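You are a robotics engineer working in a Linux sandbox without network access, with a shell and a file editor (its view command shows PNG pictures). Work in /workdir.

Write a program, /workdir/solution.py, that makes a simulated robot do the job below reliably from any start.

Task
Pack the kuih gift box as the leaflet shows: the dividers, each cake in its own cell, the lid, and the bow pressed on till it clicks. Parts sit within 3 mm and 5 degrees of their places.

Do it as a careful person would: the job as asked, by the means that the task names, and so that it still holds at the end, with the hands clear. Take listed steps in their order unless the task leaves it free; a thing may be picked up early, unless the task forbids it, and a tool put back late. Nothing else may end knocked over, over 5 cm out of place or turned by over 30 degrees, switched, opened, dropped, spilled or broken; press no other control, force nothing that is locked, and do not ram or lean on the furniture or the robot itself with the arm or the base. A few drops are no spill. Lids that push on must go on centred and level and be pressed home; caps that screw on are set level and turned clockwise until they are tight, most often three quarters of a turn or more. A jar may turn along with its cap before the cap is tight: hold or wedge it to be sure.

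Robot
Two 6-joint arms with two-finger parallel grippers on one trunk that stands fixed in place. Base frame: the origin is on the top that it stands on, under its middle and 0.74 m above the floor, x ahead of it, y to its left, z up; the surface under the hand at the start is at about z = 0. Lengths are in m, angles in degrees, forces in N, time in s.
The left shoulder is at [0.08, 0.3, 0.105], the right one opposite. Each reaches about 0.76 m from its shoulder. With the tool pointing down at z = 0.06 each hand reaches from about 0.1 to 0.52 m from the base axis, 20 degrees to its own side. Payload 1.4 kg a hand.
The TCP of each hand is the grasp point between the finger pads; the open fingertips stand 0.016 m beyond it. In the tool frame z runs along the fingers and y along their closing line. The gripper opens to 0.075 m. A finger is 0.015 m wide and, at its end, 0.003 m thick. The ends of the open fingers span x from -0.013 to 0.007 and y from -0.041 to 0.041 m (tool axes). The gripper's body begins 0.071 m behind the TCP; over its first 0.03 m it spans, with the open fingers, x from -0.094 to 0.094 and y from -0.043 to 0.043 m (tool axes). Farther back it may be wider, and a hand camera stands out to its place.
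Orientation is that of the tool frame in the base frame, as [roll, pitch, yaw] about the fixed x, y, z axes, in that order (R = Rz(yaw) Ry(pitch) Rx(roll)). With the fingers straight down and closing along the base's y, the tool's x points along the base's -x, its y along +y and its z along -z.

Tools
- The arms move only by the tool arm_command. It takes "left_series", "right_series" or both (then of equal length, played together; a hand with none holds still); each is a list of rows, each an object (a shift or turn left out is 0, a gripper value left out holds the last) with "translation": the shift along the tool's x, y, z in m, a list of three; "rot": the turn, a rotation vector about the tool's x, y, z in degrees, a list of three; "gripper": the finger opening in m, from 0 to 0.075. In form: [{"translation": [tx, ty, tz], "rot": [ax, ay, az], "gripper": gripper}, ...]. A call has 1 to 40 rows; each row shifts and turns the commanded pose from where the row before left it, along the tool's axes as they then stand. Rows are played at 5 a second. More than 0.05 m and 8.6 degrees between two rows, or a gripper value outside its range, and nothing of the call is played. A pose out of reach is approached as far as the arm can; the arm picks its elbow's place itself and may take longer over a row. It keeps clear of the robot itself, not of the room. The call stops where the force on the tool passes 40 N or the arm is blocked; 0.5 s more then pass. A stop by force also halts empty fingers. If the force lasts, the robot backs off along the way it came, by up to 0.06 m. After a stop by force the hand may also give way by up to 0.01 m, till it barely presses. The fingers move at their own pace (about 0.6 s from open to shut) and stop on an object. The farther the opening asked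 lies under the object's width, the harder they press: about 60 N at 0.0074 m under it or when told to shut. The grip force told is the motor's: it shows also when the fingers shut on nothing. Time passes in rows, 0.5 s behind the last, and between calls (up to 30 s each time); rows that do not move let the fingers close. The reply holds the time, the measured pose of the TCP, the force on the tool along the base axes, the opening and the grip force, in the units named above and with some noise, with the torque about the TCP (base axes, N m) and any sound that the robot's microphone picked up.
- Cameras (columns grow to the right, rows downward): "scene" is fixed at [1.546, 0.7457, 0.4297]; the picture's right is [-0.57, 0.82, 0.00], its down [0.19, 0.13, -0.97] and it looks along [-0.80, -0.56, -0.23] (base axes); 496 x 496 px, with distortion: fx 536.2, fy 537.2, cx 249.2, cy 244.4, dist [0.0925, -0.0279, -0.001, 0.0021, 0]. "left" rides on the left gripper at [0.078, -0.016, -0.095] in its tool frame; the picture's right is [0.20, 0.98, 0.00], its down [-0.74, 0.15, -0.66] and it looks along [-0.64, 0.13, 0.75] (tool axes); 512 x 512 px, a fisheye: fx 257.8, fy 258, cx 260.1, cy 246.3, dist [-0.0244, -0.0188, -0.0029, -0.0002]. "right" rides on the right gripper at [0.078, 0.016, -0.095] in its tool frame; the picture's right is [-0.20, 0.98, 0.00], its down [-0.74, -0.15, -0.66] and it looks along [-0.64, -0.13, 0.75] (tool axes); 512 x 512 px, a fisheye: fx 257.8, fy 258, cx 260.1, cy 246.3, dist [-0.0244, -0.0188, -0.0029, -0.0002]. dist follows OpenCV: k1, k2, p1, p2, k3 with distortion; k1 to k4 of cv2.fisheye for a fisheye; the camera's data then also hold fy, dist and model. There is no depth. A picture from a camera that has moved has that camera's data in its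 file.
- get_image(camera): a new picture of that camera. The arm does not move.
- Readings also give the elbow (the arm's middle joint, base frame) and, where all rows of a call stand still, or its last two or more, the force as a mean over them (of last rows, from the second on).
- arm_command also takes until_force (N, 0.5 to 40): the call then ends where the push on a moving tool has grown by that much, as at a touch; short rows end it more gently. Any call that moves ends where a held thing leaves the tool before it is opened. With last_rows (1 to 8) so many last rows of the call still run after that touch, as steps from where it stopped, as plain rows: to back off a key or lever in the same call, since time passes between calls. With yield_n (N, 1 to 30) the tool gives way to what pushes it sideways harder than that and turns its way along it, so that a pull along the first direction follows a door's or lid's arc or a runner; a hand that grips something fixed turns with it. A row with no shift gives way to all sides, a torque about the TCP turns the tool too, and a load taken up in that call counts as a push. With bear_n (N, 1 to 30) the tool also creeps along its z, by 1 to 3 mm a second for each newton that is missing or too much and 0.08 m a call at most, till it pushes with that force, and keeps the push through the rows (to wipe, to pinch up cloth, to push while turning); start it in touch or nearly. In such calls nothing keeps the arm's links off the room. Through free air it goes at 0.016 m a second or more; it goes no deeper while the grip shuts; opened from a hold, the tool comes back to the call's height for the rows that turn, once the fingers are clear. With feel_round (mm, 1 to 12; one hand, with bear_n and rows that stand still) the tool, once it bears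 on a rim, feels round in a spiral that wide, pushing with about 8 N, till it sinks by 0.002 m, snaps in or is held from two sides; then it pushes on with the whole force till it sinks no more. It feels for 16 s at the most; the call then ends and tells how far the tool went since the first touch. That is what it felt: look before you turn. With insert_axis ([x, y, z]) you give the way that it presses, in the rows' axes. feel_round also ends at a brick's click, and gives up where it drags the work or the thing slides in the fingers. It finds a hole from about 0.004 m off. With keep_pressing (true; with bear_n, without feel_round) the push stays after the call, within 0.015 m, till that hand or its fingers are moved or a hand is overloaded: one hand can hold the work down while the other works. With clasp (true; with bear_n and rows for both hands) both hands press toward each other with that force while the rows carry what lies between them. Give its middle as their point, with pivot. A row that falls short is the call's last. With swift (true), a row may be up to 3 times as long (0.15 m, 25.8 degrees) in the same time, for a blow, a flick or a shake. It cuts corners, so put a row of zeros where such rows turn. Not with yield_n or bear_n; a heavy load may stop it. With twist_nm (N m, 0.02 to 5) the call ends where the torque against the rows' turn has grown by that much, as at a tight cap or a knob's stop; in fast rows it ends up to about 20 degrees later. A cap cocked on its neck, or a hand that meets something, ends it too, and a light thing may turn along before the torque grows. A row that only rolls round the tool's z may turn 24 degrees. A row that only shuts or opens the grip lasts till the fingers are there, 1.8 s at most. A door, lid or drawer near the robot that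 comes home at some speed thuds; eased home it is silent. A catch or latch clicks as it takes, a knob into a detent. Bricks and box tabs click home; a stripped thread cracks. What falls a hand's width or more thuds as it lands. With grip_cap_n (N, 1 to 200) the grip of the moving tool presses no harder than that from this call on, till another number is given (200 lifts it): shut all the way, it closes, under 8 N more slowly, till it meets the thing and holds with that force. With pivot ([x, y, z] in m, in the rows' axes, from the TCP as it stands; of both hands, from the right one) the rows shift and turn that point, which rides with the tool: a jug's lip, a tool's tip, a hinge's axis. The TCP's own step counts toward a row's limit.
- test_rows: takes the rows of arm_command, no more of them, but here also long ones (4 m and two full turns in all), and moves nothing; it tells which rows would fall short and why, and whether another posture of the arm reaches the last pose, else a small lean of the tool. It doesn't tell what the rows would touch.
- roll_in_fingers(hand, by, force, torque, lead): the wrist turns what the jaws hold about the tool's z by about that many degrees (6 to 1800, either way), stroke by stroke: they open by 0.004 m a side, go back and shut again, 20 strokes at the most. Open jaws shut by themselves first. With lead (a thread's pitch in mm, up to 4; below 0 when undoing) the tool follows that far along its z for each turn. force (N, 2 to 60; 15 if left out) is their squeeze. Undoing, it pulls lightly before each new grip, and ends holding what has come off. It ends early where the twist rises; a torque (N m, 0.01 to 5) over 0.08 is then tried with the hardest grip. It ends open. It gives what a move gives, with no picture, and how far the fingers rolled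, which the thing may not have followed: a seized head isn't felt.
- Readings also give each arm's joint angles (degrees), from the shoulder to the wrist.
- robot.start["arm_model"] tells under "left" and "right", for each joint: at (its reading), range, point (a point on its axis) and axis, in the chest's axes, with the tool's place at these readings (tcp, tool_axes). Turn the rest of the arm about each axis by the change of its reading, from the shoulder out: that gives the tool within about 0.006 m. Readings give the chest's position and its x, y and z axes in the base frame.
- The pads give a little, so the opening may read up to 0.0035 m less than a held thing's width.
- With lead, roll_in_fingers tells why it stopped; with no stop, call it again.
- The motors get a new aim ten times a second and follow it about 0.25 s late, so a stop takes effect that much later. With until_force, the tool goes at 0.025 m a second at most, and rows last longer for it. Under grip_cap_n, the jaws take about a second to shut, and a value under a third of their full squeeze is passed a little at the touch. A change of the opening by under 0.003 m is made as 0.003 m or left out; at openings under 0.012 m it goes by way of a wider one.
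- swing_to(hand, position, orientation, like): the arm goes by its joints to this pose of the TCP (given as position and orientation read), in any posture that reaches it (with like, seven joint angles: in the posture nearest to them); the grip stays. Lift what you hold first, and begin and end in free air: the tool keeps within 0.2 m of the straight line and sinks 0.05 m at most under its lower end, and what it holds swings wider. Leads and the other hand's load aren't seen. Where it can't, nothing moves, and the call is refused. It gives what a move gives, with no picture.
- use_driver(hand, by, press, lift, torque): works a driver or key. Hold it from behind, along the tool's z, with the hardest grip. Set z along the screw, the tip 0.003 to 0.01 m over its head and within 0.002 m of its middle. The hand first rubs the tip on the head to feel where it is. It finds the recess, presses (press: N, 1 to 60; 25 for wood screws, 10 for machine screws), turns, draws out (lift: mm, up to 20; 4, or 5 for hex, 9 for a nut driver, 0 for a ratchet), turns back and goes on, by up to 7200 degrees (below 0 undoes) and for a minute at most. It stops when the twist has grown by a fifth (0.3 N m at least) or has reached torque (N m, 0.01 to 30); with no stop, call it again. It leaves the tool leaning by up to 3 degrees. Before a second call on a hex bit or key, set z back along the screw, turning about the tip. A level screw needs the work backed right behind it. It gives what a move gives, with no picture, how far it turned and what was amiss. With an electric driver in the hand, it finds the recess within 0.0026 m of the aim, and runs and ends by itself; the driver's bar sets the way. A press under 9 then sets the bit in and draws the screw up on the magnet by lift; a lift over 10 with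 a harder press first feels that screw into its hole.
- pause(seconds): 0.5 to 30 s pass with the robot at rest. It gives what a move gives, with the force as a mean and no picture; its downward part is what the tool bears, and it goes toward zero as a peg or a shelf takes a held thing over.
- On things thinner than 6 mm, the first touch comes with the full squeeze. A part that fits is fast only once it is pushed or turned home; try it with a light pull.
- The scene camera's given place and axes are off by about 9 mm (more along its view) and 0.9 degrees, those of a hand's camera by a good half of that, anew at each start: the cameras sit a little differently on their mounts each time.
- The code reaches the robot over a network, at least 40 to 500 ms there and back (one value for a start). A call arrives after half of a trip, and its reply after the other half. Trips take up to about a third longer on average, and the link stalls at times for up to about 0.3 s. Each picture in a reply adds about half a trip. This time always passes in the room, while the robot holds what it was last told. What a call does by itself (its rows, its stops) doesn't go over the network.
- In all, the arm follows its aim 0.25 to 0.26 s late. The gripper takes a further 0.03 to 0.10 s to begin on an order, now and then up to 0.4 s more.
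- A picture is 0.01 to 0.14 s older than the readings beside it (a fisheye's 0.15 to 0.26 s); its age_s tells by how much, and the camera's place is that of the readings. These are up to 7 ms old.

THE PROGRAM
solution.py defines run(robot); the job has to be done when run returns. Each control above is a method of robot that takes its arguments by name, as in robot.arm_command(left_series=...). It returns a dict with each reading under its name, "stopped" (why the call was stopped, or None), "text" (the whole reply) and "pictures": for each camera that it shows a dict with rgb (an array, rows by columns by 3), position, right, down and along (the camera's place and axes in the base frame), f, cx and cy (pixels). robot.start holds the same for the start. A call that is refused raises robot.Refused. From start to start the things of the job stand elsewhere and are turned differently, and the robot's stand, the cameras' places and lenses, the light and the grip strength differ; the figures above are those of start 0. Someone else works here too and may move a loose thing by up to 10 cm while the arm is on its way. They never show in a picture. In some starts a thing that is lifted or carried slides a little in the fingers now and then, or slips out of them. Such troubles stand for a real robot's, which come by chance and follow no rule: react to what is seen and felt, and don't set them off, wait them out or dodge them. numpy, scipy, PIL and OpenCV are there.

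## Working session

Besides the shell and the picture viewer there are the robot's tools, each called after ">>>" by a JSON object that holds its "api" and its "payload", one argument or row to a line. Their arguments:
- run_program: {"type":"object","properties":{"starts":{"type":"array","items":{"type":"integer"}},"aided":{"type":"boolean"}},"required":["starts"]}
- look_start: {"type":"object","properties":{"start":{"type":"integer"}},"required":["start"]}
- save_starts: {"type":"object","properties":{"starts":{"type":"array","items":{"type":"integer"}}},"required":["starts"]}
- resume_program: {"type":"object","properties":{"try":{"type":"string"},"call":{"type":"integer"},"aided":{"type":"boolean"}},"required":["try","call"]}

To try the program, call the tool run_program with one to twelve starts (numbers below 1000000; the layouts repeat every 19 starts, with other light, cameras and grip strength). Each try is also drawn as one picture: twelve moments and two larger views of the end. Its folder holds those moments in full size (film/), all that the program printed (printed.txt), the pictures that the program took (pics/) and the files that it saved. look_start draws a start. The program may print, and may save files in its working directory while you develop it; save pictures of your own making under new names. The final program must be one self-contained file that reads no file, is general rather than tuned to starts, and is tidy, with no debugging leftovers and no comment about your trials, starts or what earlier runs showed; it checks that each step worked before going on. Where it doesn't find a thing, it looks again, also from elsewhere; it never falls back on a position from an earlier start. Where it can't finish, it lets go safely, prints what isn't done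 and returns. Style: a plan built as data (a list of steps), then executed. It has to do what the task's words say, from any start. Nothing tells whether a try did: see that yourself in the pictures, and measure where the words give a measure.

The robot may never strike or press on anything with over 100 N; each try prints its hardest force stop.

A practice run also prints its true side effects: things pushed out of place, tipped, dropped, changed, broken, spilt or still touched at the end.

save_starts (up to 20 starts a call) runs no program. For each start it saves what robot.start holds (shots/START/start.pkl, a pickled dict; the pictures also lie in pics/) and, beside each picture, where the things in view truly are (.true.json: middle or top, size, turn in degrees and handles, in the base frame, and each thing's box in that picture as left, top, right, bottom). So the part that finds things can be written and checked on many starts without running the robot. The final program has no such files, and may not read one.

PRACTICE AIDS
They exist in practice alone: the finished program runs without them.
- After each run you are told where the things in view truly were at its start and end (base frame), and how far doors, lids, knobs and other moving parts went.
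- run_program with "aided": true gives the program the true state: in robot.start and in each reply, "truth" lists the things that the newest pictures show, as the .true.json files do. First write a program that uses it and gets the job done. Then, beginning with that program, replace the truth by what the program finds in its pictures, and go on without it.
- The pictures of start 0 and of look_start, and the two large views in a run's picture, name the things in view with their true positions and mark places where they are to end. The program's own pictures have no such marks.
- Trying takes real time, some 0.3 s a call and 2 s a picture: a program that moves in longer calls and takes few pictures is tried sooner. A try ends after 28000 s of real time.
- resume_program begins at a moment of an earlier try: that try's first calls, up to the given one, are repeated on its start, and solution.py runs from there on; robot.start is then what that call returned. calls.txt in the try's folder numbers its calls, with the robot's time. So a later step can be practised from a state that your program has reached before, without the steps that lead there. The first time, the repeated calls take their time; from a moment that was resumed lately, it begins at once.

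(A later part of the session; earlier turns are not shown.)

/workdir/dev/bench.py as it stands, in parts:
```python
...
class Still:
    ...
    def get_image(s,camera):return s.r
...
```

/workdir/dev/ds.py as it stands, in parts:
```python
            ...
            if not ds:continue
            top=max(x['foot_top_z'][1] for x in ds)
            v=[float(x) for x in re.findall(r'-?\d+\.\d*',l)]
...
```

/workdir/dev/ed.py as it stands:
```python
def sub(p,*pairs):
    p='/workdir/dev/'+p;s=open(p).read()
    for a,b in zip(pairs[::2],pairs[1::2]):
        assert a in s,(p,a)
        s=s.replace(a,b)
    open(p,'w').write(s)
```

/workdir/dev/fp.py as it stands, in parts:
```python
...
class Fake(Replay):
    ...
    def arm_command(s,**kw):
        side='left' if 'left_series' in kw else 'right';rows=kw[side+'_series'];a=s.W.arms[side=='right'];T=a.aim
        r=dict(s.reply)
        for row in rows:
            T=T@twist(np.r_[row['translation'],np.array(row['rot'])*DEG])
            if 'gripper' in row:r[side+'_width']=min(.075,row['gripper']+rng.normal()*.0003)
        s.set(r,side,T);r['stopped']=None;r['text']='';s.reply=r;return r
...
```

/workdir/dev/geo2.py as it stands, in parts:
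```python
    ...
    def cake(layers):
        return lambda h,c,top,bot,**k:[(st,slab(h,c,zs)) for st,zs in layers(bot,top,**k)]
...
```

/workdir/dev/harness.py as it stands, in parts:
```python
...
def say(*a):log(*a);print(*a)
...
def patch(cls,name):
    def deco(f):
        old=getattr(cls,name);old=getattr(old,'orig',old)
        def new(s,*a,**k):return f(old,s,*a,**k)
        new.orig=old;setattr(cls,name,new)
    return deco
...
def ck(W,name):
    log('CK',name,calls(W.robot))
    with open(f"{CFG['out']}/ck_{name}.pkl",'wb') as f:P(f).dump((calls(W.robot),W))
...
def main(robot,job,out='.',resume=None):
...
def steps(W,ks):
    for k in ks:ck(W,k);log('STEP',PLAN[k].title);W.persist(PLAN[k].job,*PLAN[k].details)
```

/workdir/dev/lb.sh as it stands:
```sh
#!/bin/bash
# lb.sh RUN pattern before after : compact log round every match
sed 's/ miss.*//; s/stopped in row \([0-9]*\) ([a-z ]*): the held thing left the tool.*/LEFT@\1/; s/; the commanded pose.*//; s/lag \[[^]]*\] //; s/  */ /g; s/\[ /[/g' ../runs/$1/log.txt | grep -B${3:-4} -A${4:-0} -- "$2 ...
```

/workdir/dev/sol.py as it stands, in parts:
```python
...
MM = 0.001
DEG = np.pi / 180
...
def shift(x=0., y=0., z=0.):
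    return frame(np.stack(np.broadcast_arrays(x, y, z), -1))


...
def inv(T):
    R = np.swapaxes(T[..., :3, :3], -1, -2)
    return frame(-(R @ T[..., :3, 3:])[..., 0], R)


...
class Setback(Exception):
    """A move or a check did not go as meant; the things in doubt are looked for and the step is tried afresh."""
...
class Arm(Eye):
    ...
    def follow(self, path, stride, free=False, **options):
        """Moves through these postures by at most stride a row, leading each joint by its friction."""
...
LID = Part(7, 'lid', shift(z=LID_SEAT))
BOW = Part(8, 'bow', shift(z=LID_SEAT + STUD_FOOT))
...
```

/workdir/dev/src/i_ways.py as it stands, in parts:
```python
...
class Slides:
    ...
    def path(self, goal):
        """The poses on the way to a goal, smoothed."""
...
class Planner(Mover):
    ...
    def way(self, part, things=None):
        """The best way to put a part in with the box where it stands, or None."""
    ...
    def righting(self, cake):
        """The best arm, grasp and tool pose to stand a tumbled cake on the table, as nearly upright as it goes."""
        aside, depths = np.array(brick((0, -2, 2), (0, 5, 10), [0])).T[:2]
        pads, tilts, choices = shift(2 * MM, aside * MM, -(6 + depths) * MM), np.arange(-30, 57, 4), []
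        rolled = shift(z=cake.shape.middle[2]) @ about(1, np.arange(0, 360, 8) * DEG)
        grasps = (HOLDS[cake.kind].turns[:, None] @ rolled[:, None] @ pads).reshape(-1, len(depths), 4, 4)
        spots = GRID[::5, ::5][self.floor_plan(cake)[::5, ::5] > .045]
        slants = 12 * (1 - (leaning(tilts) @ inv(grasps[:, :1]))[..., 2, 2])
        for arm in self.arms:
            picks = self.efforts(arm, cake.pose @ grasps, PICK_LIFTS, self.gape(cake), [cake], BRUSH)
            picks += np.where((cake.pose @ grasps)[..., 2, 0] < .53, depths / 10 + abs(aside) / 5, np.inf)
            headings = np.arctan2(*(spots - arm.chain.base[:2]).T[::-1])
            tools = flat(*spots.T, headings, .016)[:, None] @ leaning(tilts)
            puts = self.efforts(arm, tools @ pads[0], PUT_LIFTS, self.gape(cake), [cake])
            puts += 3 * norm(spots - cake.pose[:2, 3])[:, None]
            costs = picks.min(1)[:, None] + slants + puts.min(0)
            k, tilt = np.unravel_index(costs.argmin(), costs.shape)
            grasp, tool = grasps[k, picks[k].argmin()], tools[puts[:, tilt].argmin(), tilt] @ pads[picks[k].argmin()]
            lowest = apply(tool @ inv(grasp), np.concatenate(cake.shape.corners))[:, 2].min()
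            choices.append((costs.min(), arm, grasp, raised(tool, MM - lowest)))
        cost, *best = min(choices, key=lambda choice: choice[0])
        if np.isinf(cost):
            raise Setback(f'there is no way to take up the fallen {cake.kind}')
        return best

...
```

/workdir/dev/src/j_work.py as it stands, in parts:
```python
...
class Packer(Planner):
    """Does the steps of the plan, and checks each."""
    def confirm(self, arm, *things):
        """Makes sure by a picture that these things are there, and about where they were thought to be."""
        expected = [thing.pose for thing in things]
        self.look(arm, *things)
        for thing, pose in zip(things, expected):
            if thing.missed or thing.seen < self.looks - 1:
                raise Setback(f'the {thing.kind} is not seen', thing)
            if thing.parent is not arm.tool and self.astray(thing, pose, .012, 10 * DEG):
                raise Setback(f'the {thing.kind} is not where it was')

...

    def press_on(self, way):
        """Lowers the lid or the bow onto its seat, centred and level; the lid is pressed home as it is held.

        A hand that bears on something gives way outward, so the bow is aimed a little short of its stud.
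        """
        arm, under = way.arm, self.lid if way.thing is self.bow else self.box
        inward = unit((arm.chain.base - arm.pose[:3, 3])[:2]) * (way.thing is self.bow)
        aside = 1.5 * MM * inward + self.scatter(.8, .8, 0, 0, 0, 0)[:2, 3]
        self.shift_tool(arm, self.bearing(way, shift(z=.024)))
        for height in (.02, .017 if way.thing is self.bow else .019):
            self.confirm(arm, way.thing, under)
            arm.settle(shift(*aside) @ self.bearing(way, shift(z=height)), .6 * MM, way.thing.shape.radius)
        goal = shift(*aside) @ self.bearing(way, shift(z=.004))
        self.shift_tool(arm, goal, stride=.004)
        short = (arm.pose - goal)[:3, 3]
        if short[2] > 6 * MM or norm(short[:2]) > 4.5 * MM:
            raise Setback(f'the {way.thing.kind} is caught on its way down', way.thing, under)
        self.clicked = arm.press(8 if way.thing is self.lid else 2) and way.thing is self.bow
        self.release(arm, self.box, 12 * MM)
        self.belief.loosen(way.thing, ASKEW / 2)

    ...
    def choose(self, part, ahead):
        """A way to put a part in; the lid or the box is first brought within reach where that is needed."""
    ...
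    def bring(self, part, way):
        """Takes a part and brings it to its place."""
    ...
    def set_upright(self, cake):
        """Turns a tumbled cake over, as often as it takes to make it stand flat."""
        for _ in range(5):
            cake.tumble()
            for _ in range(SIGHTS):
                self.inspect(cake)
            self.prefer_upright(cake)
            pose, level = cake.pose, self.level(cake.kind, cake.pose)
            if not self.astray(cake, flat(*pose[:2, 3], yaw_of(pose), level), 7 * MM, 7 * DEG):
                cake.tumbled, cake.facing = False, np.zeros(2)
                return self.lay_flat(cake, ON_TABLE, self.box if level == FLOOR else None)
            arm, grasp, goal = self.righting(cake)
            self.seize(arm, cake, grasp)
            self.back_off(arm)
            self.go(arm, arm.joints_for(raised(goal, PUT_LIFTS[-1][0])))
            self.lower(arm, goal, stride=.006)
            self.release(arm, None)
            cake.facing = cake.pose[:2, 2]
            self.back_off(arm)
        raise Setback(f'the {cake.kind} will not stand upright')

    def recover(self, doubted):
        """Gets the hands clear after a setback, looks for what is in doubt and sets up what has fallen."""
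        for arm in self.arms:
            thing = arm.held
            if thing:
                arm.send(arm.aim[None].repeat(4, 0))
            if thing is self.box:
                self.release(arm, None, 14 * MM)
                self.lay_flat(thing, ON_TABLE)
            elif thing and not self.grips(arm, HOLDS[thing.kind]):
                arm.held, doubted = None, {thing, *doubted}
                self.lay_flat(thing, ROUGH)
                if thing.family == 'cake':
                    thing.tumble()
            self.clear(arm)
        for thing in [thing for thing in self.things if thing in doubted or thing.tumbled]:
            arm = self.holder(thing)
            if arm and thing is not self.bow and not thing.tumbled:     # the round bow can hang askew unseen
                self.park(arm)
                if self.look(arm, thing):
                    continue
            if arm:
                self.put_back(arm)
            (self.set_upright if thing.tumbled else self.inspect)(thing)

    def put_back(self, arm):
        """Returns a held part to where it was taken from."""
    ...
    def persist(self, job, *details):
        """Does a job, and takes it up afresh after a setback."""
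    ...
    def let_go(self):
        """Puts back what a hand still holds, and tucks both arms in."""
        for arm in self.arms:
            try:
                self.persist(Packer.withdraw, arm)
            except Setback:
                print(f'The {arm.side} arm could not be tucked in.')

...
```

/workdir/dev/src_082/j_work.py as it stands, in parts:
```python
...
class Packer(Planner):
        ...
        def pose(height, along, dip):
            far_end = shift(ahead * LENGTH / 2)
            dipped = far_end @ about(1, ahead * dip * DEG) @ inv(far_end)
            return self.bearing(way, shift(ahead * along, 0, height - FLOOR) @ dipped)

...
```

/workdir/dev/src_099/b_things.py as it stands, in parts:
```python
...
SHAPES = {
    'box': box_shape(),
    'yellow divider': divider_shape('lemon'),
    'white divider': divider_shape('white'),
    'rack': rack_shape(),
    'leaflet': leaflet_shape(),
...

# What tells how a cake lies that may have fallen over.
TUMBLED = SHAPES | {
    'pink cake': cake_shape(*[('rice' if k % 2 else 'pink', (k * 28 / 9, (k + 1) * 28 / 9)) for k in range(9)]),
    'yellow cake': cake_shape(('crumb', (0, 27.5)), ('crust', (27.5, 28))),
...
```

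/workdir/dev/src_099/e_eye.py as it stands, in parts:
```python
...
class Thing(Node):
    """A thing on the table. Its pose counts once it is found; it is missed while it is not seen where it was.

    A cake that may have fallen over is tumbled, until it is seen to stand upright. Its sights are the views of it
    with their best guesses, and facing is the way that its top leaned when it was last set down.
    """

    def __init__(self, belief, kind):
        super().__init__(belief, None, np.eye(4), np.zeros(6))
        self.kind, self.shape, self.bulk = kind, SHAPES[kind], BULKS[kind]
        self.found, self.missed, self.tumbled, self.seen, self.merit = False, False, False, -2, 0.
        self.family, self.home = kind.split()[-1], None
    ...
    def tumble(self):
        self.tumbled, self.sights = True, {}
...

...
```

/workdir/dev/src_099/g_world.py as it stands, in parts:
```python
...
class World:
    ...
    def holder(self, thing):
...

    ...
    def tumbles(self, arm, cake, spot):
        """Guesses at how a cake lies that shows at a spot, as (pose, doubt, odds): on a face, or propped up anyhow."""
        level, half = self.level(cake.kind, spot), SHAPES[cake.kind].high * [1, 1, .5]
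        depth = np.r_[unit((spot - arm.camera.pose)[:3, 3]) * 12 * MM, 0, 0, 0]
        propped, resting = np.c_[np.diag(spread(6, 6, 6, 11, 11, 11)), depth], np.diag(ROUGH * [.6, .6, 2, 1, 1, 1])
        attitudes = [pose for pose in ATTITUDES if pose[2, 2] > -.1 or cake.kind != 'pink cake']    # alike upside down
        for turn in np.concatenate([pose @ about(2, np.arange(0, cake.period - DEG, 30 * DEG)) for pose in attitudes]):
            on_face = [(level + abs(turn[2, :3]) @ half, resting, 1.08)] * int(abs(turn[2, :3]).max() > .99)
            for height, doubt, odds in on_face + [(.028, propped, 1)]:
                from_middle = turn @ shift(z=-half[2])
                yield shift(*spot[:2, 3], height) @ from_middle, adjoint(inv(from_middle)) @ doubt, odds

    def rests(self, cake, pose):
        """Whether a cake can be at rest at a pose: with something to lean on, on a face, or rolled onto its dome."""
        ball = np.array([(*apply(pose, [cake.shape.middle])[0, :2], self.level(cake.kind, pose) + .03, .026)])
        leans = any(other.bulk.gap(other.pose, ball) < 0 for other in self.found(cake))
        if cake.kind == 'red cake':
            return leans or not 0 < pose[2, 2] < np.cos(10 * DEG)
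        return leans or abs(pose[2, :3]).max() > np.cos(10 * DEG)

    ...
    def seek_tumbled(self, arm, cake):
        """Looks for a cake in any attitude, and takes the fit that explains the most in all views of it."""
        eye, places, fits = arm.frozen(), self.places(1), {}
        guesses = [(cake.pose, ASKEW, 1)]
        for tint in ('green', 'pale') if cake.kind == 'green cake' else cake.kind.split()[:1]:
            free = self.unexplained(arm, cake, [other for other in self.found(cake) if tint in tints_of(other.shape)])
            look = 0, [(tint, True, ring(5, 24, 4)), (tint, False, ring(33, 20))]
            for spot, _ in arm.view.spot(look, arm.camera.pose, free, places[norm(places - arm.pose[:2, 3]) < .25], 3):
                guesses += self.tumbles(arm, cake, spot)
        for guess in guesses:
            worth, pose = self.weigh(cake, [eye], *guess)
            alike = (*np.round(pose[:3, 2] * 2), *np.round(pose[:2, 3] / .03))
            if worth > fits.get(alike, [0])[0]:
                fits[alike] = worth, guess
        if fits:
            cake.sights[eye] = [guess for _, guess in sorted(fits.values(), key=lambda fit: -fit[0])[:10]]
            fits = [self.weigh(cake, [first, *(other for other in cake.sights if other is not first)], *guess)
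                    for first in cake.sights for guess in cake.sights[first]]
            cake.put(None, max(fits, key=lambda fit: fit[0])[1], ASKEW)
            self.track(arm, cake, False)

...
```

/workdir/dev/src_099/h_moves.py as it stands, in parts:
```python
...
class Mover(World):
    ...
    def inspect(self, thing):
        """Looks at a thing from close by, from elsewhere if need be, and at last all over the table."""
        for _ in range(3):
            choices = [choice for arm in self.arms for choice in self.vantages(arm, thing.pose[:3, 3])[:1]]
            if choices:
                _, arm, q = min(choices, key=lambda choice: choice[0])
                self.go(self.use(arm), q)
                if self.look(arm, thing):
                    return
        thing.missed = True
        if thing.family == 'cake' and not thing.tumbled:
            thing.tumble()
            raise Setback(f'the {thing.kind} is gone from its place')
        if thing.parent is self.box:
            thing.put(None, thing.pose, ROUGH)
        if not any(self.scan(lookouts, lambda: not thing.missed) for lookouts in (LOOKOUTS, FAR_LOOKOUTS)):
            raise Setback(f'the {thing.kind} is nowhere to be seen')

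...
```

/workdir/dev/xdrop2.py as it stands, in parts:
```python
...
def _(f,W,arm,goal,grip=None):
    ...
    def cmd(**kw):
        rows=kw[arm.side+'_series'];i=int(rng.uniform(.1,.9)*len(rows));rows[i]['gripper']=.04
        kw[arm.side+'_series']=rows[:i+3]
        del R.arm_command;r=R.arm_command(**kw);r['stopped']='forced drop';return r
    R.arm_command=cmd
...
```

View /workdir/dev/v.png

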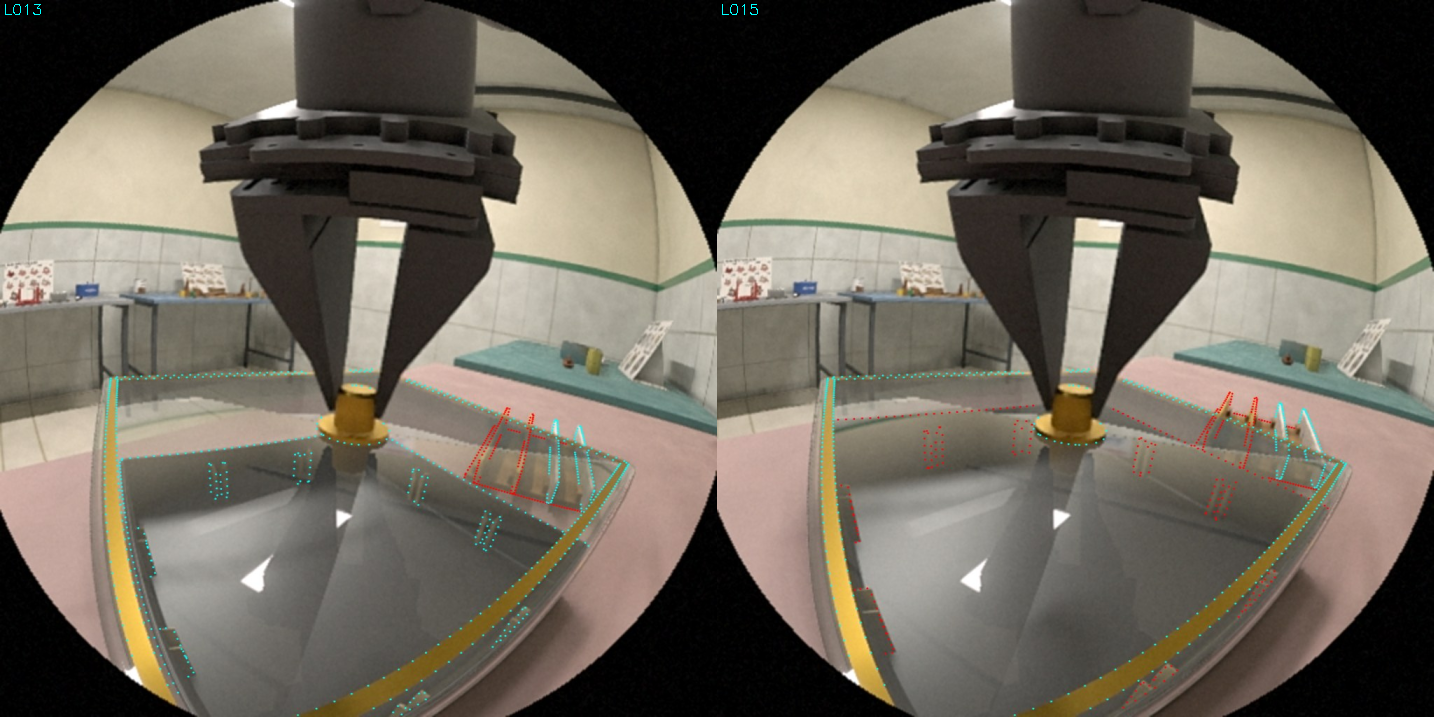

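```bash
cd /workdir/dev; cat > p_.py <<'EOF'
from ed import sub
import re
sub('src/j_work.py','''        for thing, pose in zip(things, expected):
            if thing.missed''','''        for thing, pose in zip(things, expected):
            if thing is self.box and arm.held is self.lid and self.setbacks:
                continue        # the lid can mirror the room and hide the box, which was just seen from elsewhere
            if thing.missed''',
'''                if thing.family == 'cake':
                    thing.tumble()''','''                if thing.kind in TUMBLED:
                    thing.tumble()''')
sub('src/h_moves.py',"if thing.family == 'cake' and not thing.tumbled:","if thing.kind in TUMBLED and not thing.tumbled:")
sub('src/b_things.py','''# What tells how a cake lies that may have fallen over.
TUMBLED = SHAPES | {
''','''# The things that may fall over, with what tells how they lie.
TUMBLED = {
    **{kind: SHAPES[kind] for kind in ('blue cake', 'green cake', 'bow')},
''')
sub('src/e_eye.py','A cake that may have fallen over is tumbled','One that may have fallen over is tumbled')
sub('src/g_world.py',"for tint in ('green', 'pale') if cake.kind == 'green cake' else cake.kind.split()[:1]:",
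"for tint in {'green cake': ('green', 'pale'), 'bow': ['ribbon']}.get(cake.kind, cake.kind.split()[:1]):",
"on_face + [(.028, propped, 1)]","on_face + [(.024 + max(level, 4 * MM), propped, 1)]",
'''        if cake.kind == 'red cake':
            return leans or''','''        if cake.kind == 'bow':
            return leans or not .6 < pose[2, 2] < np.cos(10 * DEG)
        if cake.kind == 'red cake':
            return leans or''')
sub('src/i_ways.py','''        rolled = shift(z=cake.shape.middle[2]) @''','''        waist, height = (.025, .024) if cake is self.bow else (cake.shape.middle[2], .016)
        rolled = shift(z=waist) @''',"headings, .016)","headings, height)")
EOF
python3 p_.py
cat > xbd.py <<'EOF'
import sys;sys.path.insert(0,'/workdir/dev')
from harness import *
rng=np.random.default_rng();ARMED=[0]
class Done(Exception):pass
def truth(W,arm):
    x=[x for x in W.robot.get_image(camera=arm.side)['truth']+W.robot.get_image(camera='scene')['truth'] if 'bow' in x['name']]
    return '%s tilt %s z %s'%(x[0]['centre'],x[0]['tilt'],x[0].get('foot_top_z')) if x else '?'
@patch(Mover,'go')
def _(f,W,arm,goal,grip=None):
    t=arm.held
    if t is not W.bow or t.tumbled or not ARMED[0]:return f(W,arm,goal,grip)
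    ARMED[0]=0
    route=W.route(arm,goal);R=W.robot
    for q in route[:-1]:arm.follow([q],.025,free=True)
    def cmd(**kw):
        rows=kw[arm.side+'_series'];i=int(rng.uniform(.1,.9)*len(rows));rows[i]['gripper']=.055
        kw[arm.side+'_series']=rows[:i+3]
        del R.arm_command;r=R.arm_command(**kw);r['stopped']='forced drop';return r
    R.arm_command=cmd
    arm.follow([route[-1]],.025,free=True);R.pause(seconds=2)
    say('DROP',truth(W,arm))
    raise Setback('forced drop')
@patch(Packer,'righting')
def _(f,W,cake):
    a,g,goal=r=f(W,cake);say('RIGHT tilt %.0f %s pick %.0f put %.0f -> %.0f'%(np.arccos(cake.pose[2,2])/DEG,a.side,np.arccos(-(cake.pose@g)[2,2])/DEG,np.arccos(-goal[2,2])/DEG,np.arccos((goal@inv(g))[2,2])/DEG),'true',truth(W,a));return r
@patch(Packer,'press_on')
def _(f,W,way):
    if way.thing is W.bow:raise Done
    return f(W,way)
def trial(W):
    try:W.bring(BOW,W.choose(BOW,[]))
    except Done:say('OK',truth(W,W.holder(W.bow)));W.put_back(W.holder(W.bow))
def job(W):
    steps(W,[0,1]);W.persist(Packer.draw_lid,[LID,BOW]);W.persist(Packer.stage,[LID,BOW]);steps(W,[28,])
    try:
        for n in range(4):
            ARMED[0]=1;ck(W,'b%d'%n);W.persist(trial)
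    except Setback as e:print('GAVE UP',e)
    W.let_go()
def run(robot):main(robot,job)
EOF
python3 build.py xbd.py
```

```text
(no output)
```

>>> {"api": "run_program", "payload": {
  "starts": [161,172,173,177,178,179],
  "aided": true
}}

```text
start 161: the program ran to its end; ended at 389 s after 185 calls; force stops 0; side effects: none; picture: runs/102_start161/film.png
truly, at the start (base frame, m): gift box middle [0.559, 0.216, 0.019], turned 70.0 degrees; yellow divider middle [0.794, 0.191, 0.017], turned -176.0 degrees; yellow divider middle [0.796, 0.16, 0.017], turned -176.0 degrees; white divider middle [0.798, 0.128, 0.017], turned -176.0 degrees; white divider middle [0.8, 0.096, 0.017], turned -176.0 degrees; yellow tapioca cake middle [0.256, 0.047, 0.018], turned 158.0 degrees; pink layer cake middle [0.338, 0.09, 0.018], turned 165.0 degrees; blue rice cake middle [0.193, 0.066, 0.018], turned 161.0 degrees; green rice cake middle [0.319, 0.027, 0.018], turned 168.0 degrees; red bean cake middle [0.212, 0.129, 0.017], turned 164.0 degrees; green rice cake middle [0.3, -0.036, 0.018], turned 160.0 degrees; blue rice cake middle [0.173, 0.003, 0.018], turned 167.0 degrees; pink layer cake middle [0.275, 0.11, 0.018], turned 163.0 degrees; yellow tapioca cake middle [0.236, -0.016, 0.018], turned 159.0 degrees; clear lid middle [0.558, -0.036, 0.016], turned -88.0 degrees; ribbon bow middle [0.369, -0.192, 0.018], turned 148.0 degrees
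truly, at the end (base frame, m): gift box middle [0.559, 0.216, 0.019], turned 70.0 degrees; yellow divider middle [0.794, 0.191, 0.017], turned -176.0 degrees; yellow divider middle [0.796, 0.16, 0.017], turned -176.0 degrees; white divider middle [0.798, 0.128, 0.017], turned -176.0 degrees; white divider middle [0.8, 0.096, 0.017], turned -176.0 degrees; yellow tapioca cake middle [0.256, 0.047, 0.018], turned 158.0 degrees; pink layer cake middle [0.338, 0.09, 0.018], turned 165.0 degrees; blue rice cake middle [0.193, 0.066, 0.018], turned 161.0 degrees; green rice cake middle [0.319, 0.027, 0.018], turned 168.0 degrees; red bean cake middle [0.212, 0.129, 0.017], turned 164.0 degrees; green rice cake middle [0.3, -0.036, 0.018], turned 160.0 degrees; blue rice cake middle [0.173, 0.003, 0.018], turned 167.0 degrees; pink layer cake middle [0.275, 0.11, 0.018], turned 163.0 degrees; yellow tapioca cake middle [0.236, -0.016, 0.018], turned 159.0 degrees; clear lid middle [0.56, 0.216, 0.042], turned -20.0 degrees; ribbon bow middle [0.195, -0.178, 0.022], turned 133.0 degrees
Setback: the box is not seen
DROP [0.56, 0.188, 0.059] tilt 0 z [0.041, 0.077]
Setback: forced drop
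OK [0.561, 0.215, 0.111] tilt 0 z [0.093, 0.129]
DROP [0.541, 0.131, 0.059] tilt 180 z [0.041, 0.077]
Setback: forced drop
RIGHT tilt 180 right pick 64 put 30 -> 86 true [0.541, 0.131, 0.059] tilt 180 z [0.041, 0.077]
RIGHT tilt 92 right pick 45 put 50 -> 34 true [0.195, -0.178, 0.022] tilt 90 z [-0.006, 0.05]
Setback: no clear way
RIGHT tilt 93 right pick 43 put 50 -> 34 true [0.195, -0.178, 0.022] tilt 90 z [-0.006, 0.05]
Setback: the arm was stopped on its way
Setback: the arm was stopped on its way
Setback: the arm was stopped on its way
Setback: the arm was stopped on its way
Setback: the arm was stopped on its way
Setback: the arm was stopped on its way
Setback: the arm was stopped on its way
Setback: the arm was stopped on its way
Setback: the arm was stopped on its way
Setback: the arm was stopped on its way
GAVE UP too many setbacks
Setback: the arm was stopped on its way
Setback: the arm was stopped on its way
Setback: the arm was stopped on its way
Setback: the arm was stopped on its way
Setback: the arm was stopped on its way
Setback: the arm was stopped on its way
Setback: the arm was stopped on its way
Setback: the arm was stopped on its way
Setback: the arm was stopped on its way
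Setback: the arm was stopped on its way
Setback: the arm was stopped on its way
Setback: the arm was stopped on its way
The right arm could not be tucked in.
real 461s cpu 110s looks 44 calls 185

start 172: the program ran to its end; ended at 1721 s after 694 calls; force stops 0; side effects: kuih bow broken; picture: runs/102_start172/film.png
truly, at the start (base frame, m): gift box middle [0.291, 0.213, 0.019], turned -133.0 degrees; yellow divider middle [0.416, 0.408, 0.017], turned -132.0 degrees; yellow divider middle [0.44, 0.386, 0.017], turned -132.0 degrees; white divider middle [0.464, 0.365, 0.017], turned -132.0 degrees; white divider middle [0.488, 0.344, 0.017], turned -132.0 degrees; yellow tapioca cake middle [0.199, -0.057, 0.018], turned -138.0 degrees; pink layer cake middle [0.196, 0.036, 0.018], turned -131.0 degrees; blue rice cake middle [0.154, -0.105, 0.018], turned -135.0 degrees; green rice cake middle [0.244, -0.009, 0.018], turned -128.0 degrees; red bean cake middle [0.106, -0.06, 0.017], turned -132.0 degrees; green rice cake middle [0.292, -0.054, 0.018], turned -136.0 degrees; blue rice cake middle [0.201, -0.15, 0.018], turned -129.0 degrees; pink layer cake middle [0.151, -0.012, 0.018], turned -133.0 degrees; yellow tapioca cake middle [0.247, -0.102, 0.018], turned -137.0 degrees; clear lid middle [0.626, 0.262, 0.016], turned -121.0 degrees; ribbon bow middle [0.404, 0.067, 0.018], turned -86.0 degrees
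truly, at the end (base frame, m): gift box middle [0.291, 0.213, 0.019], turned -133.0 degrees; yellow divider middle [0.416, 0.408, 0.017], turned -132.0 degrees; yellow divider middle [0.44, 0.387, 0.017], turned -132.0 degrees; white divider middle [0.464, 0.365, 0.017], turned -132.0 degrees; white divider middle [0.488, 0.344, 0.017], turned -131.0 degrees; yellow tapioca cake middle [0.199, -0.057, 0.018], turned -138.0 degrees; pink layer cake middle [0.196, 0.036, 0.018], turned -131.0 degrees; blue rice cake middle [0.154, -0.105, 0.018], turned -135.0 degrees; green rice cake middle [0.244, -0.009, 0.018], turned -128.0 degrees; red bean cake middle [0.106, -0.06, 0.017], turned -132.0 degrees; green rice cake middle [0.292, -0.054, 0.018], turned -136.0 degrees; blue rice cake middle [0.201, -0.15, 0.018], turned -129.0 degrees; pink layer cake middle [0.151, -0.012, 0.018], turned -133.0 degrees; yellow tapioca cake middle [0.247, -0.102, 0.018], turned -137.0 degrees; clear lid middle [0.292, 0.213, 0.042], turned -133.0 degrees; ribbon bow middle [0.189, 0.38, 0.018], turned 79.0 degrees
opped
RIGHT tilt 176 left pick 32 put 50 -> 98 true [0.454, 0.07, 0.018] tilt 180 z [0.0, 0.036]
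Setback: the grip on the bow is amiss
RIGHT tilt 174 right pick 26 put 50 -> 98 true [0.457, 0.071, 0.018] tilt 180 z [0.0, 0.036]
Setback: the bow is not seen
RIGHT tilt 176 left pick 30 put 50 -> 98 true [0.457, 0.071, 0.018] tilt 180 z [0.0, 0.036]
RIGHT tilt 173 left pick 26 put 50 -> 98 true [0.502, 0.009, 0.018] tilt 180 z [0.0, 0.036]
Setback: the bow is not seen
RIGHT tilt 175 left pick 27 put 50 -> 98 true [0.502, 0.009, 0.018] tilt 180 z [0.0, 0.036]
Setback: the bow is not seen
RIGHT tilt 179 right pick 32 put 50 -> 98 true [0.502, 0.009, 0.018] tilt 180 z [0.0, 0.036]
RIGHT tilt 56 left pick 21 put 50 -> 10 true [0.505, 0.005, 0.019] tilt 66 z [-0.018, 0.056]
OK [0.292, 0.211, 0.114] tilt 4 z [0.094, 0.134]
DROP [0.513, 0.338, 0.024] tilt 108 z [-0.008, 0.056]
Setback: forced drop
RIGHT tilt 96 left pick 46 put 30 -> 30 true [0.513, 0.338, 0.024] tilt 108 z [-0.008, 0.056]
Setback: the bow is not where it was
RIGHT tilt 114 left pick 40 put 30 -> 46 true [0.513, 0.338, 0.024] tilt 108 z [-0.008, 0.056]
RIGHT tilt 70 left pick 29 put 42 -> 2 true [0.172, 0.391, 0.018] tilt 67 z [-0.019, 0.055]
Setback: the hand was stopped
RIGHT tilt 69 left pick 17 put 30 -> 22 true [0.172, 0.391, 0.018] tilt 67 z [-0.019, 0.055]
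RIGHT tilt 150 left pick 29 put 50 -> 74 true [0.189, 0.38, 0.018] tilt 0 z [0.0, 0.036]
Setback: the bow is not seen
RIGHT tilt 52 left pick 24 put 22 -> 6 true [0.189, 0.38, 0.018] tilt 0 z [0.0, 0.036]
Setback: the bow is not where it was
RIGHT tilt 51 left pick 25 put 22 -> 6 true [0.189, 0.38, 0.018] tilt 0 z [0.0, 0.036]
Setback: the bow is not where it was
RIGHT tilt 54 left pick 11 put 30 -> 30 true [0.189, 0.38, 0.018] tilt 0 z [0.0, 0.036]
Setback: the bow is not seen
RIGHT tilt 48 left pick 25 put 22 -> 6 true [0.189, 0.38, 0.018] tilt 0 z [0.0, 0.036]
Setback: the bow is not where it was
RIGHT tilt 47 left pick 6 put 30 -> 22 true [0.189, 0.38, 0.018] tilt 0 z [0.0, 0.036]
Setback: the bow is not where it was
RIGHT tilt 152 left pick 28 put 50 -> 74 true [0.189, 0.38, 0.018] tilt 0 z [0.0, 0.036]
Setback: the bow is not seen
RIGHT tilt 56 left pick 12 put 30 -> 38 true [0.189, 0.38, 0.018] tilt 0 z [0.0, 0.036]
Setback: the bow is not where it was
RIGHT tilt 165 left pick 28 put 50 -> 90 true [0.189, 0.38, 0.018] tilt 0 z [0.0, 0.036]
Setback: the bow is not seen
GAVE UP too many setbacks
real 1972s cpu 526s looks 196 calls 694

start 173: the program ran to its end; ended at 408 s after 212 calls; force stops 0; side effects: none; picture: runs/102_start173/film.png
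truly, at the start (base frame, m): gift box middle [0.315, -0.266, 0.019], turned -40.0 degrees; yellow divider middle [0.115, -0.179, 0.017], turned -11.0 degrees; yellow divider middle [0.121, -0.148, 0.017], turned -11.0 degrees; white divider middle [0.127, -0.117, 0.017], turned -11.0 degrees; white divider middle [0.133, -0.085, 0.017], turned -11.0 degrees; yellow tapioca cake middle [0.552, -0.418, 0.018], turned -82.0 degrees; pink layer cake middle [0.473, -0.369, 0.018], turned -75.0 degrees; blue rice cake middle [0.567, -0.482, 0.018], turned -79.0 degrees; green rice cake middle [0.537, -0.354, 0.018], turned -72.0 degrees; red bean cake middle [0.503, -0.497, 0.017], turned -76.0 degrees; green rice cake middle [0.601, -0.339, 0.018], turned -80.0 degrees; blue rice cake middle [0.632, -0.467, 0.018], turned -73.0 degrees; pink layer cake middle [0.488, -0.433, 0.018], turned -77.0 degrees; yellow tapioca cake middle [0.617, -0.403, 0.018], turned -81.0 degrees; clear lid middle [0.317, 0.087, 0.016], turned 71.0 degrees; ribbon bow middle [0.456, -0.083, 0.018], turned 63.0 degrees
truly, at the end (base frame, m): gift box middle [0.315, -0.266, 0.019], turned -40.0 degrees; yellow divider middle [0.115, -0.179, 0.017], turned -11.0 degrees; yellow divider middle [0.121, -0.148, 0.017], turned -11.0 degrees; white divider middle [0.127, -0.117, 0.017], turned -11.0 degrees; white divider middle [0.133, -0.085, 0.017], turned -11.0 degrees; yellow tapioca cake middle [0.552, -0.418, 0.018], turned -82.0 degrees; pink layer cake middle [0.473, -0.369, 0.018], turned -75.0 degrees; blue rice cake middle [0.567, -0.482, 0.018], turned -79.0 degrees; green rice cake middle [0.537, -0.354, 0.018], turned -72.0 degrees; red bean cake middle [0.503, -0.497, 0.017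], turned -76.0 degrees; green rice cake middle [0.601, -0.339, 0.018], turned -80.0 degrees; blue rice cake middle [0.632, -0.467, 0.018], turned -73.0 degrees; pink layer cake middle [0.488, -0.433, 0.018], turned -77.0 degrees; yellow tapioca cake middle [0.617, -0.403, 0.018], turned -81.0 degrees; clear lid middle [0.316, -0.265, 0.042], turned 50.0 degrees; ribbon bow middle [0.344, -0.24, 0.059], turned 54.0 degrees
DROP [0.425, -0.149, 0.018] tilt 0 z [0.0, 0.036]
Setback: forced drop
OK [0.317, -0.264, 0.111] tilt 0 z [0.093, 0.13]
DROP [0.373, -0.214, 0.059] tilt 0 z [0.041, 0.077]
Setback: forced drop
OK [0.317, -0.265, 0.11] tilt 0 z [0.092, 0.128]
DROP [0.349, -0.238, 0.059] tilt 0 z [0.041, 0.077]
Setback: forced drop
OK [0.317, -0.265, 0.112] tilt 0 z [0.094, 0.13]
DROP [0.343, -0.24, 0.059] tilt 0 z [0.041, 0.077]
Setback: forced drop
OK [0.316, -0.264, 0.112] tilt 0 z [0.094, 0.13]
real 490s cpu 117s looks 56 calls 212

start 177: the program ran to its end; ended at 190 s after 67 calls; force stops 0; side effects: none; picture: runs/102_start177/film.png
truly, at the start (base frame, m): gift box middle [0.563, -0.124, 0.019], turned -177.0 degrees; yellow divider middle [0.692, 0.124, 0.017], turned 172.0 degrees; yellow divider middle [0.688, 0.093, 0.017], turned 172.0 degrees; white divider middle [0.683, 0.061, 0.017], turned 172.0 degrees; white divider middle [0.678, 0.029, 0.017], turned 172.0 degrees; yellow tapioca cake middle [0.261, 0.004, 0.018], turned 160.0 degrees; pink layer cake middle [0.341, 0.051, 0.018], turned 167.0 degrees; blue rice cake middle [0.197, 0.021, 0.018], turned 163.0 degrees; green rice cake middle [0.324, -0.013, 0.018], turned 170.0 degrees; red bean cake middle [0.214, 0.085, 0.017], turned 166.0 degrees; green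 rice cake middle [0.307, -0.077, 0.018], turned 162.0 degrees; blue rice cake middle [0.18, -0.043, 0.018], turned 169.0 degrees; pink layer cake middle [0.278, 0.068, 0.018], turned 165.0 degrees; yellow tapioca cake middle [0.244, -0.06, 0.018], turned 161.0 degrees; clear lid middle [0.818, -0.207, 0.016], turned -146.0 degrees; ribbon bow middle [0.4, -0.191, 0.018], turned -79.0 degrees
truly, at the end (base frame, m): gift box middle [0.563, -0.124, 0.019], turned -177.0 degrees; yellow divider middle [0.692, 0.124, 0.017], turned 172.0 degrees; yellow divider middle [0.688, 0.093, 0.017], turned 172.0 degrees; white divider middle [0.683, 0.061, 0.017], turned 172.0 degrees; white divider middle [0.678, 0.029, 0.017], turned 172.0 degrees; yellow tapioca cake middle [0.261, 0.004, 0.018], turned 160.0 degrees; pink layer cake middle [0.341, 0.051, 0.018], turned 167.0 degrees; blue rice cake middle [0.197, 0.021, 0.018], turned 163.0 degrees; green rice cake middle [0.324, -0.013, 0.018], turned 170.0 degrees; red bean cake middle [0.214, 0.085, 0.017], turned 166.0 degrees; green rice cake middle [0.307, -0.077, 0.018], turned 162.0 degrees; blue rice cake middle [0.18, -0.043, 0.018], turned 169.0 degrees; pink layer cake middle [0.278, 0.068, 0.018], turned 165.0 degrees; yellow tapioca cake middle [0.244, -0.06, 0.018], turned 161.0 degrees; clear lid middle [0.818, -0.207, 0.016], turned -146.0 degrees; ribbon bow middle [0.4, -0.191, 0.018], turned -79.0 degrees
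Setback: there is no way to take the lid to its place
Setback: there is no way to take the lid to its place
Setback: there is no way to take the lid to its place
Setback: there is no way to take the lid to its place
Setback: there is no way to take the lid to its place
Setback: there is no way to take the lid to its place
Setback: there is no way to take the lid to its place
Setback: there is no way to take the lid to its place
Setback: there is no way to take the lid to its place
Setback: there is no way to take the lid to its place
Setback: there is no way to take the lid to its place
Setback: there is no way to take the lid to its place
Setback('too many setbacks')
sol.Setback: too many setbacks

real 251s cpu 93s looks 31 calls 67

start 178: the program ran to its end; ended at 907 s after 314 calls; force stops 0; side effects: kuih piece6 broken; picture: runs/102_start178/film.png
truly, at the start (base frame, m): gift box middle [0.341, 0.253, 0.019], turned -55.0 degrees; yellow divider middle [0.498, 0.481, 0.017], turned -157.0 degrees; yellow divider middle [0.51, 0.451, 0.017], turned -157.0 degrees; white divider middle [0.523, 0.422, 0.017], turned -157.0 degrees; white divider middle [0.535, 0.392, 0.017], turned -157.0 degrees; yellow tapioca cake middle [0.248, -0.094, 0.018], turned -162.0 degrees; pink layer cake middle [0.283, -0.008, 0.018], turned -155.0 degrees; blue rice cake middle [0.188, -0.12, 0.018], turned -159.0 degrees; green rice cake middle [0.309, -0.068, 0.018], turned -152.0 degrees; red bean cake middle [0.162, -0.06, 0.017], turned -156.0 degrees; green rice cake middle [0.335, -0.129, 0.018], turned -160.0 degrees; blue rice cake middle [0.214, -0.181, 0.018], turned -153.0 degrees; pink layer cake middle [0.222, -0.034, 0.018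], turned -157.0 degrees; yellow tapioca cake middle [0.274, -0.155, 0.018], turned -161.0 degrees; clear lid middle [0.756, 0.37, 0.016], turned 139.0 degrees; ribbon bow middle [0.538, 0.072, 0.018], turned -31.0 degrees
truly, at the end (base frame, m): gift box middle [0.341, 0.253, 0.019], turned -55.0 degrees; yellow divider middle [0.498, 0.481, 0.017], turned -157.0 degrees; yellow divider middle [0.51, 0.451, 0.017], turned -157.0 degrees; white divider middle [0.523, 0.422, 0.017], turned -157.0 degrees; white divider middle [0.535, 0.392, 0.017], turned -157.0 degrees; pink layer cake middle [0.283, -0.008, 0.018], turned -155.0 degrees; blue rice cake middle [0.187, -0.12, 0.018], turned -159.0 degrees; red bean cake middle [0.161, -0.06, 0.017], turned -156.0 degrees; pink layer cake middle [0.222, -0.034, 0.018], turned -157.0 degrees; clear lid middle [0.342, 0.252, 0.042], turned 125.0 degrees; ribbon bow middle [0.289, -0.297, 0.018], turned -120.0 degrees
RESURVEY [np.float64(0.75), np.float64(0.81)] [-3.5  1.  -0.6] [ 2.5 -1.9 -1.3]
DROP [0.469, 0.164, 0.018] tilt 0 z [0.0, 0.036]
Setback: forced drop
OK [0.343, 0.254, 0.11] tilt 0 z [0.092, 0.128]
DROP ?
Setback: forced drop
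RIGHT tilt 180 right pick 48 put 30 -> 102 true ?
RIGHT tilt 180 right pick 32 put 50 -> 98 true [0.195, -0.294, 0.018] tilt 180 z [0.0, 0.036]
RIGHT tilt 179 right pick 32 put 50 -> 98 true [0.334, -0.299, 0.018] tilt 180 z [0.0, 0.036]
RIGHT tilt 64 right pick 17 put 50 -> 18 true [0.32, -0.291, 0.019] tilt 65 z [-0.014, 0.052]
Setback: there is no way to take the bow to its place
Setback: there is no way to take the bow to its place
Setback: there is no way to take the bow to its place
Setback: there is no way to take the bow to its place
Setback: there is no way to take the bow to its place
Setback: there is no way to take the bow to its place
Setback: there is no way to take the bow to its place
Setback: there is no way to take the bow to its place
Setback: there is no way to take the bow to its place
Setback: there is no way to take the bow to its place
Setback: there is no way to take the bow to its place
GAVE UP too many setbacks
real 928s cpu 217s looks 86 calls 314

start 179: the program ran to its end; ended at 1240 s after 480 calls; force stops 0; side effects: none; picture: runs/102_start179/film.png
truly, at the start (base frame, m): gift box middle [0.319, 0.327, 0.019], turned -128.0 degrees; yellow divider middle [0.487, 0.551, 0.017], turned -147.0 degrees; yellow divider middle [0.504, 0.525, 0.017], turned -147.0 degrees; white divider middle [0.522, 0.498, 0.017], turned -147.0 degrees; white divider middle [0.539, 0.471, 0.017], turned -147.0 degrees; yellow tapioca cake middle [0.238, 0.041, 0.018], turned -146.0 degrees; pink layer cake middle [0.249, 0.134, 0.018], turned -139.0 degrees; blue rice cake middle [0.187, 0.0, 0.018], turned -143.0 degrees; green rice cake middle [0.29, 0.083, 0.018], turned -136.0 degrees; red bean cake middle [0.146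, 0.052, 0.017], turned -140.0 degrees; green rice cake middle [0.331, 0.031, 0.018], turned -144.0 degrees; blue rice cake middle [0.228, -0.051, 0.018], turned -137.0 degrees; pink layer cake middle [0.197, 0.093, 0.018], turned -141.0 degrees; yellow tapioca cake middle [0.28, -0.01, 0.018], turned -145.0 degrees; clear lid middle [0.577, 0.257, 0.016], turned -51.0 degrees; ribbon bow middle [0.404, 0.173, 0.018], turned -172.0 degrees
truly, at the end (base frame, m): gift box middle [0.319, 0.327, 0.019], turned -128.0 degrees; yellow divider middle [0.487, 0.551, 0.017], turned -147.0 degrees; yellow divider middle [0.504, 0.525, 0.017], turned -147.0 degrees; white divider middle [0.522, 0.498, 0.017], turned -147.0 degrees; white divider middle [0.539, 0.471, 0.017], turned -147.0 degrees; yellow tapioca cake middle [0.238, 0.041, 0.018], turned -146.0 degrees; pink layer cake middle [0.249, 0.134, 0.018], turned -139.0 degrees; blue rice cake middle [0.187, 0.0, 0.018], turned -143.0 degrees; green rice cake middle [0.29, 0.083, 0.018], turned -136.0 degrees; red bean cake middle [0.146, 0.052, 0.017], turned -140.0 degrees; green rice cake middle [0.331, 0.031, 0.018], turned -144.0 degrees; blue rice cake middle [0.228, -0.051, 0.018], turned -137.0 degrees; pink layer cake middle [0.197, 0.093, 0.018], turned -141.0 degrees; yellow tapioca cake middle [0.28, -0.01, 0.018], turned -145.0 degrees; clear lid middle [0.32, 0.328, 0.042], turned -38.0 degrees; ribbon bow middle [0.354, 0.269, 0.059], turned -150.0 degrees
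Setback: the hand was stopped
DROP [0.42, 0.187, 0.019] tilt 64 z [-0.014, 0.052]
Setback: forced drop
RIGHT tilt 67 left pick 15 put 46 -> 14 true [0.42, 0.187, 0.019] tilt 64 z [-0.014, 0.052]
OK [0.319, 0.329, 0.113] tilt 0 z [0.095, 0.131]
DROP [0.382, 0.214, 0.018] tilt 0 z [0.0, 0.036]
Setback: forced drop
OK [0.319, 0.33, 0.113] tilt 0 z [0.095, 0.131]
DROP [0.352, 0.269, 0.059] tilt 180 z [0.041, 0.077]
Setback: forced drop
RIGHT tilt 179 left pick 63 put 30 -> 86 true [0.352, 0.269, 0.059] tilt 180 z [0.041, 0.077]
Setback: the bow is caught on its way down
RIGHT tilt 179 left pick 63 put 30 -> 86 true [0.354, 0.269, 0.059] tilt 180 z [0.041, 0.077]
Setback: the bow is caught on its way down
RIGHT tilt 179 left pick 63 put 30 -> 86 true [0.355, 0.268, 0.059] tilt 180 z [0.041, 0.077]
Setback: the bow is caught on its way down
RIGHT tilt 180 left pick 64 put 30 -> 86 true [0.351, 0.266, 0.059] tilt 180 z [0.041, 0.077]
Setback: the bow is caught on its way down
RIGHT tilt 180 left pick 64 put 30 -> 86 true [0.352, 0.265, 0.059] tilt 180 z [0.041, 0.077]
Setback: the bow is caught on its way down
RIGHT tilt 179 left pick 63 put 30 -> 86 true [0.352, 0.265, 0.059] tilt 180 z [0.041, 0.077]
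Setback: the bow is caught on its way down
RIGHT tilt 180 left pick 64 put 30 -> 86 true [0.352, 0.264, 0.059] tilt 180 z [0.041, 0.077]
Setback: the bow is caught on its way down
RIGHT tilt 179 left pick 63 put 30 -> 86 true [0.351, 0.266, 0.059] tilt 180 z [0.041, 0.077]
Setback: the bow is caught on its way down
RIGHT tilt 179 left pick 63 put 30 -> 86 true [0.35, 0.268, 0.059] tilt 180 z [0.041, 0.077]
Setback: the bow is caught on its way down
RIGHT tilt 179 left pick 64 put 30 -> 86 true [0.351, 0.268, 0.059] tilt 180 z [0.041, 0.077]
Setback: the bow is caught on its way down
RIGHT tilt 179 left pick 63 put 30 -> 86 true [0.353, 0.269, 0.059] tilt 180 z [0.041, 0.077]
Setback: the bow is caught on its way down
GAVE UP too many setbacks
real 1425s cpu 287s looks 103 calls 480
```

```bash
cd /workdir/dev; grep -n "SETBACK" ../runs/102_start161/log.txt | head -5; W=220 ./lb.sh 102_start161 "SETBACK no clear way" 22 16 | head -60; grep -m3 "stopped" ../runs/102_start161/log.txt | tail -2 | cut -c1-500
```

```text
49:SETBACK the box is not seen
93:SETBACK forced drop
133:SETBACK forced drop
165:SETBACK no clear way
176:SETBACK the arm was stopped on its way
 131 t282 r 20 p [516.9 103. 94.1] F [-2.3 -2.7 0.2] w61.5 g0.1 
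look 37 right bow:76,84/232/3093/100 | [541.7 129.6 63. ] t180 y-1 m0.80
 133 t284 r 6 p [530.1 119.5 66.1] F [-2.6 -1.4 0.2] w61.5 g0.0 
look 38 right bow:79,82/268/4190/87 | [541.3 129.5 63.5] t179 y-1 m0.83
 135 t287 r 4 p [533. 121.1 55.1] F [-2.8 -3.1 1.2] w61.5 g0.0 
 136 t288 r 3 p [533. 121.1 55. ] F [-1. -1.6 0.9] w61.5 g0.0 
 137 t289 r 3 p [533.2 122. 55.5] F [0.7 0.5 1.5] w61.5 g0.1 
 138 t291 r 2 p [533.3 121.9 55. ] F [-1.2 -1.9 0.6] w52.5 g0.0 
 139 t293 r 5 p [533.7 122.7 56. ] F [-0.1 -0.4 0.1] w35.4 g3.2 
 140 t295 r 8 p [533.3 121.9 103.6] F [-1.6 -2.4 -1. ] w35.7 g3.3 
 141 t299 r 16 p [306.3 -73.8 139.7] F [2.1 1.7 1.2] w35.7 g3.6 
 142 t302 r 12 p [192.8 -174.7 84.7] F [0.8 0.7 0.9] w35.7 g4.0 
 143 t305 r 11 p [191.4 -178.7 36.2] F [-0.4 -0.3 1.4] w35.7 g3.7 
 144 t306 r 2 p [191.2 -179. 35.6] F [0.1 1.1 0.4] w52.5 g0.1 
 145 t309 r 8 p [191.4 -180.2 87.5] F [2.3 2.9 0.1] w52.5 g0.2 
 146 t311 r 10 p [222.4 -177.1 131.6] F [0.1 1.7 0.2] w52.5 g0.1 
look 39 right bow:74,75/190/2109/103 | [197.6 -178.3 22.4] t90 y-48 m0.82
 148 t318 r 7 p [232.6 -166.1 133.1] F [-1.1 -0.9 -1.4] w52.5 g0.0 
look 40 right bow:65,73/180/1949/102 | [197.4 -178.1 22.4] t90 y-48 m0.78
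 150 t324 r 4 p [239.1 -163.6 120.5] F [-2.4 -2.2 -1.7] w52.5 g0.0 
look 41 right bow:64,77/186/2048/100 | [197.9 -177.7 20.5] t92 y-48 m0.79
RIGHT tilt 92 right pick 45 put 50 -> 34 true [0.195, -0.178, 0.022] tilt 90 z [-0.006, 0.05]
SETBACK no clear way
 154 t334 r 8 p [237.2 -149.6 126.4] F [-0.4 -1.2 -0.9] w52.5 g0.0 
look 42 right bow:74,76/182/1927/107 | [197.6 -177.3 19.9] t92 y-49 m0.82
 156 t341 r 11 p [230.1 -178.5 137.5] F [2.3 2. 2. ] w52.5 g0.1 
look 43 right bow:74,79/178/1801/105 | [198.1 -177.7 20.7] t93 y-48 m0.82
 158 t349 r 10 p [231.8 -161.3 132.6] F [1.6 0.5 1.1] w52.5 g0.0 
look 44 right bow:67,77/180/1941/103 | [197.8 -177.7 21.2] t93 y-48 m0.79
RIGHT tilt 93 right pick 43 put 50 -> 34 true [0.195, -0.178, 0.022] tilt 90 z [-0.006, 0.05]
 162 t361 r 12 p [41.9 -123.2 301.2] F [1.7 0.4 -2.8] w61.5 g0.0 
 163 t364 r 12 p [-82. -155.9 200.3] F [0.9 0.6 0.4] w61.5 g0.0 
 164 t366 r 17 p [37.5 -119. 146.6] F [-3.1 -2.9 3. ] w61.5 g0.0 out of reach the right forearm leant on something, up to 7 N
SETBACK the arm was stopped on its way
 165 t367 r 15 p [37.5 -120. 146.9] F [-3. -1.5 0.7] w61.5 g0.1 out of reach the right forearm leant on something, up to 6 N
SETBACK the arm was stopped on its way
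 166 t368 r 15 p [37.8 -120. 146.9] F [-2.5 -1.3 0.8] w61.5 g0.1 out of reach the right forearm leant on something, up to 4 N
SETBACK the arm was stopped on its way
 167 t369 r 15 p [37.8 -120. 146.9] F [-2.4 -1.7 0.5] w61.5 g0.0 out of reach the right forearm leant on something, up to 4 N
SETBACK the arm was stopped on its way
SETBACK the arm was stopped on its way
```

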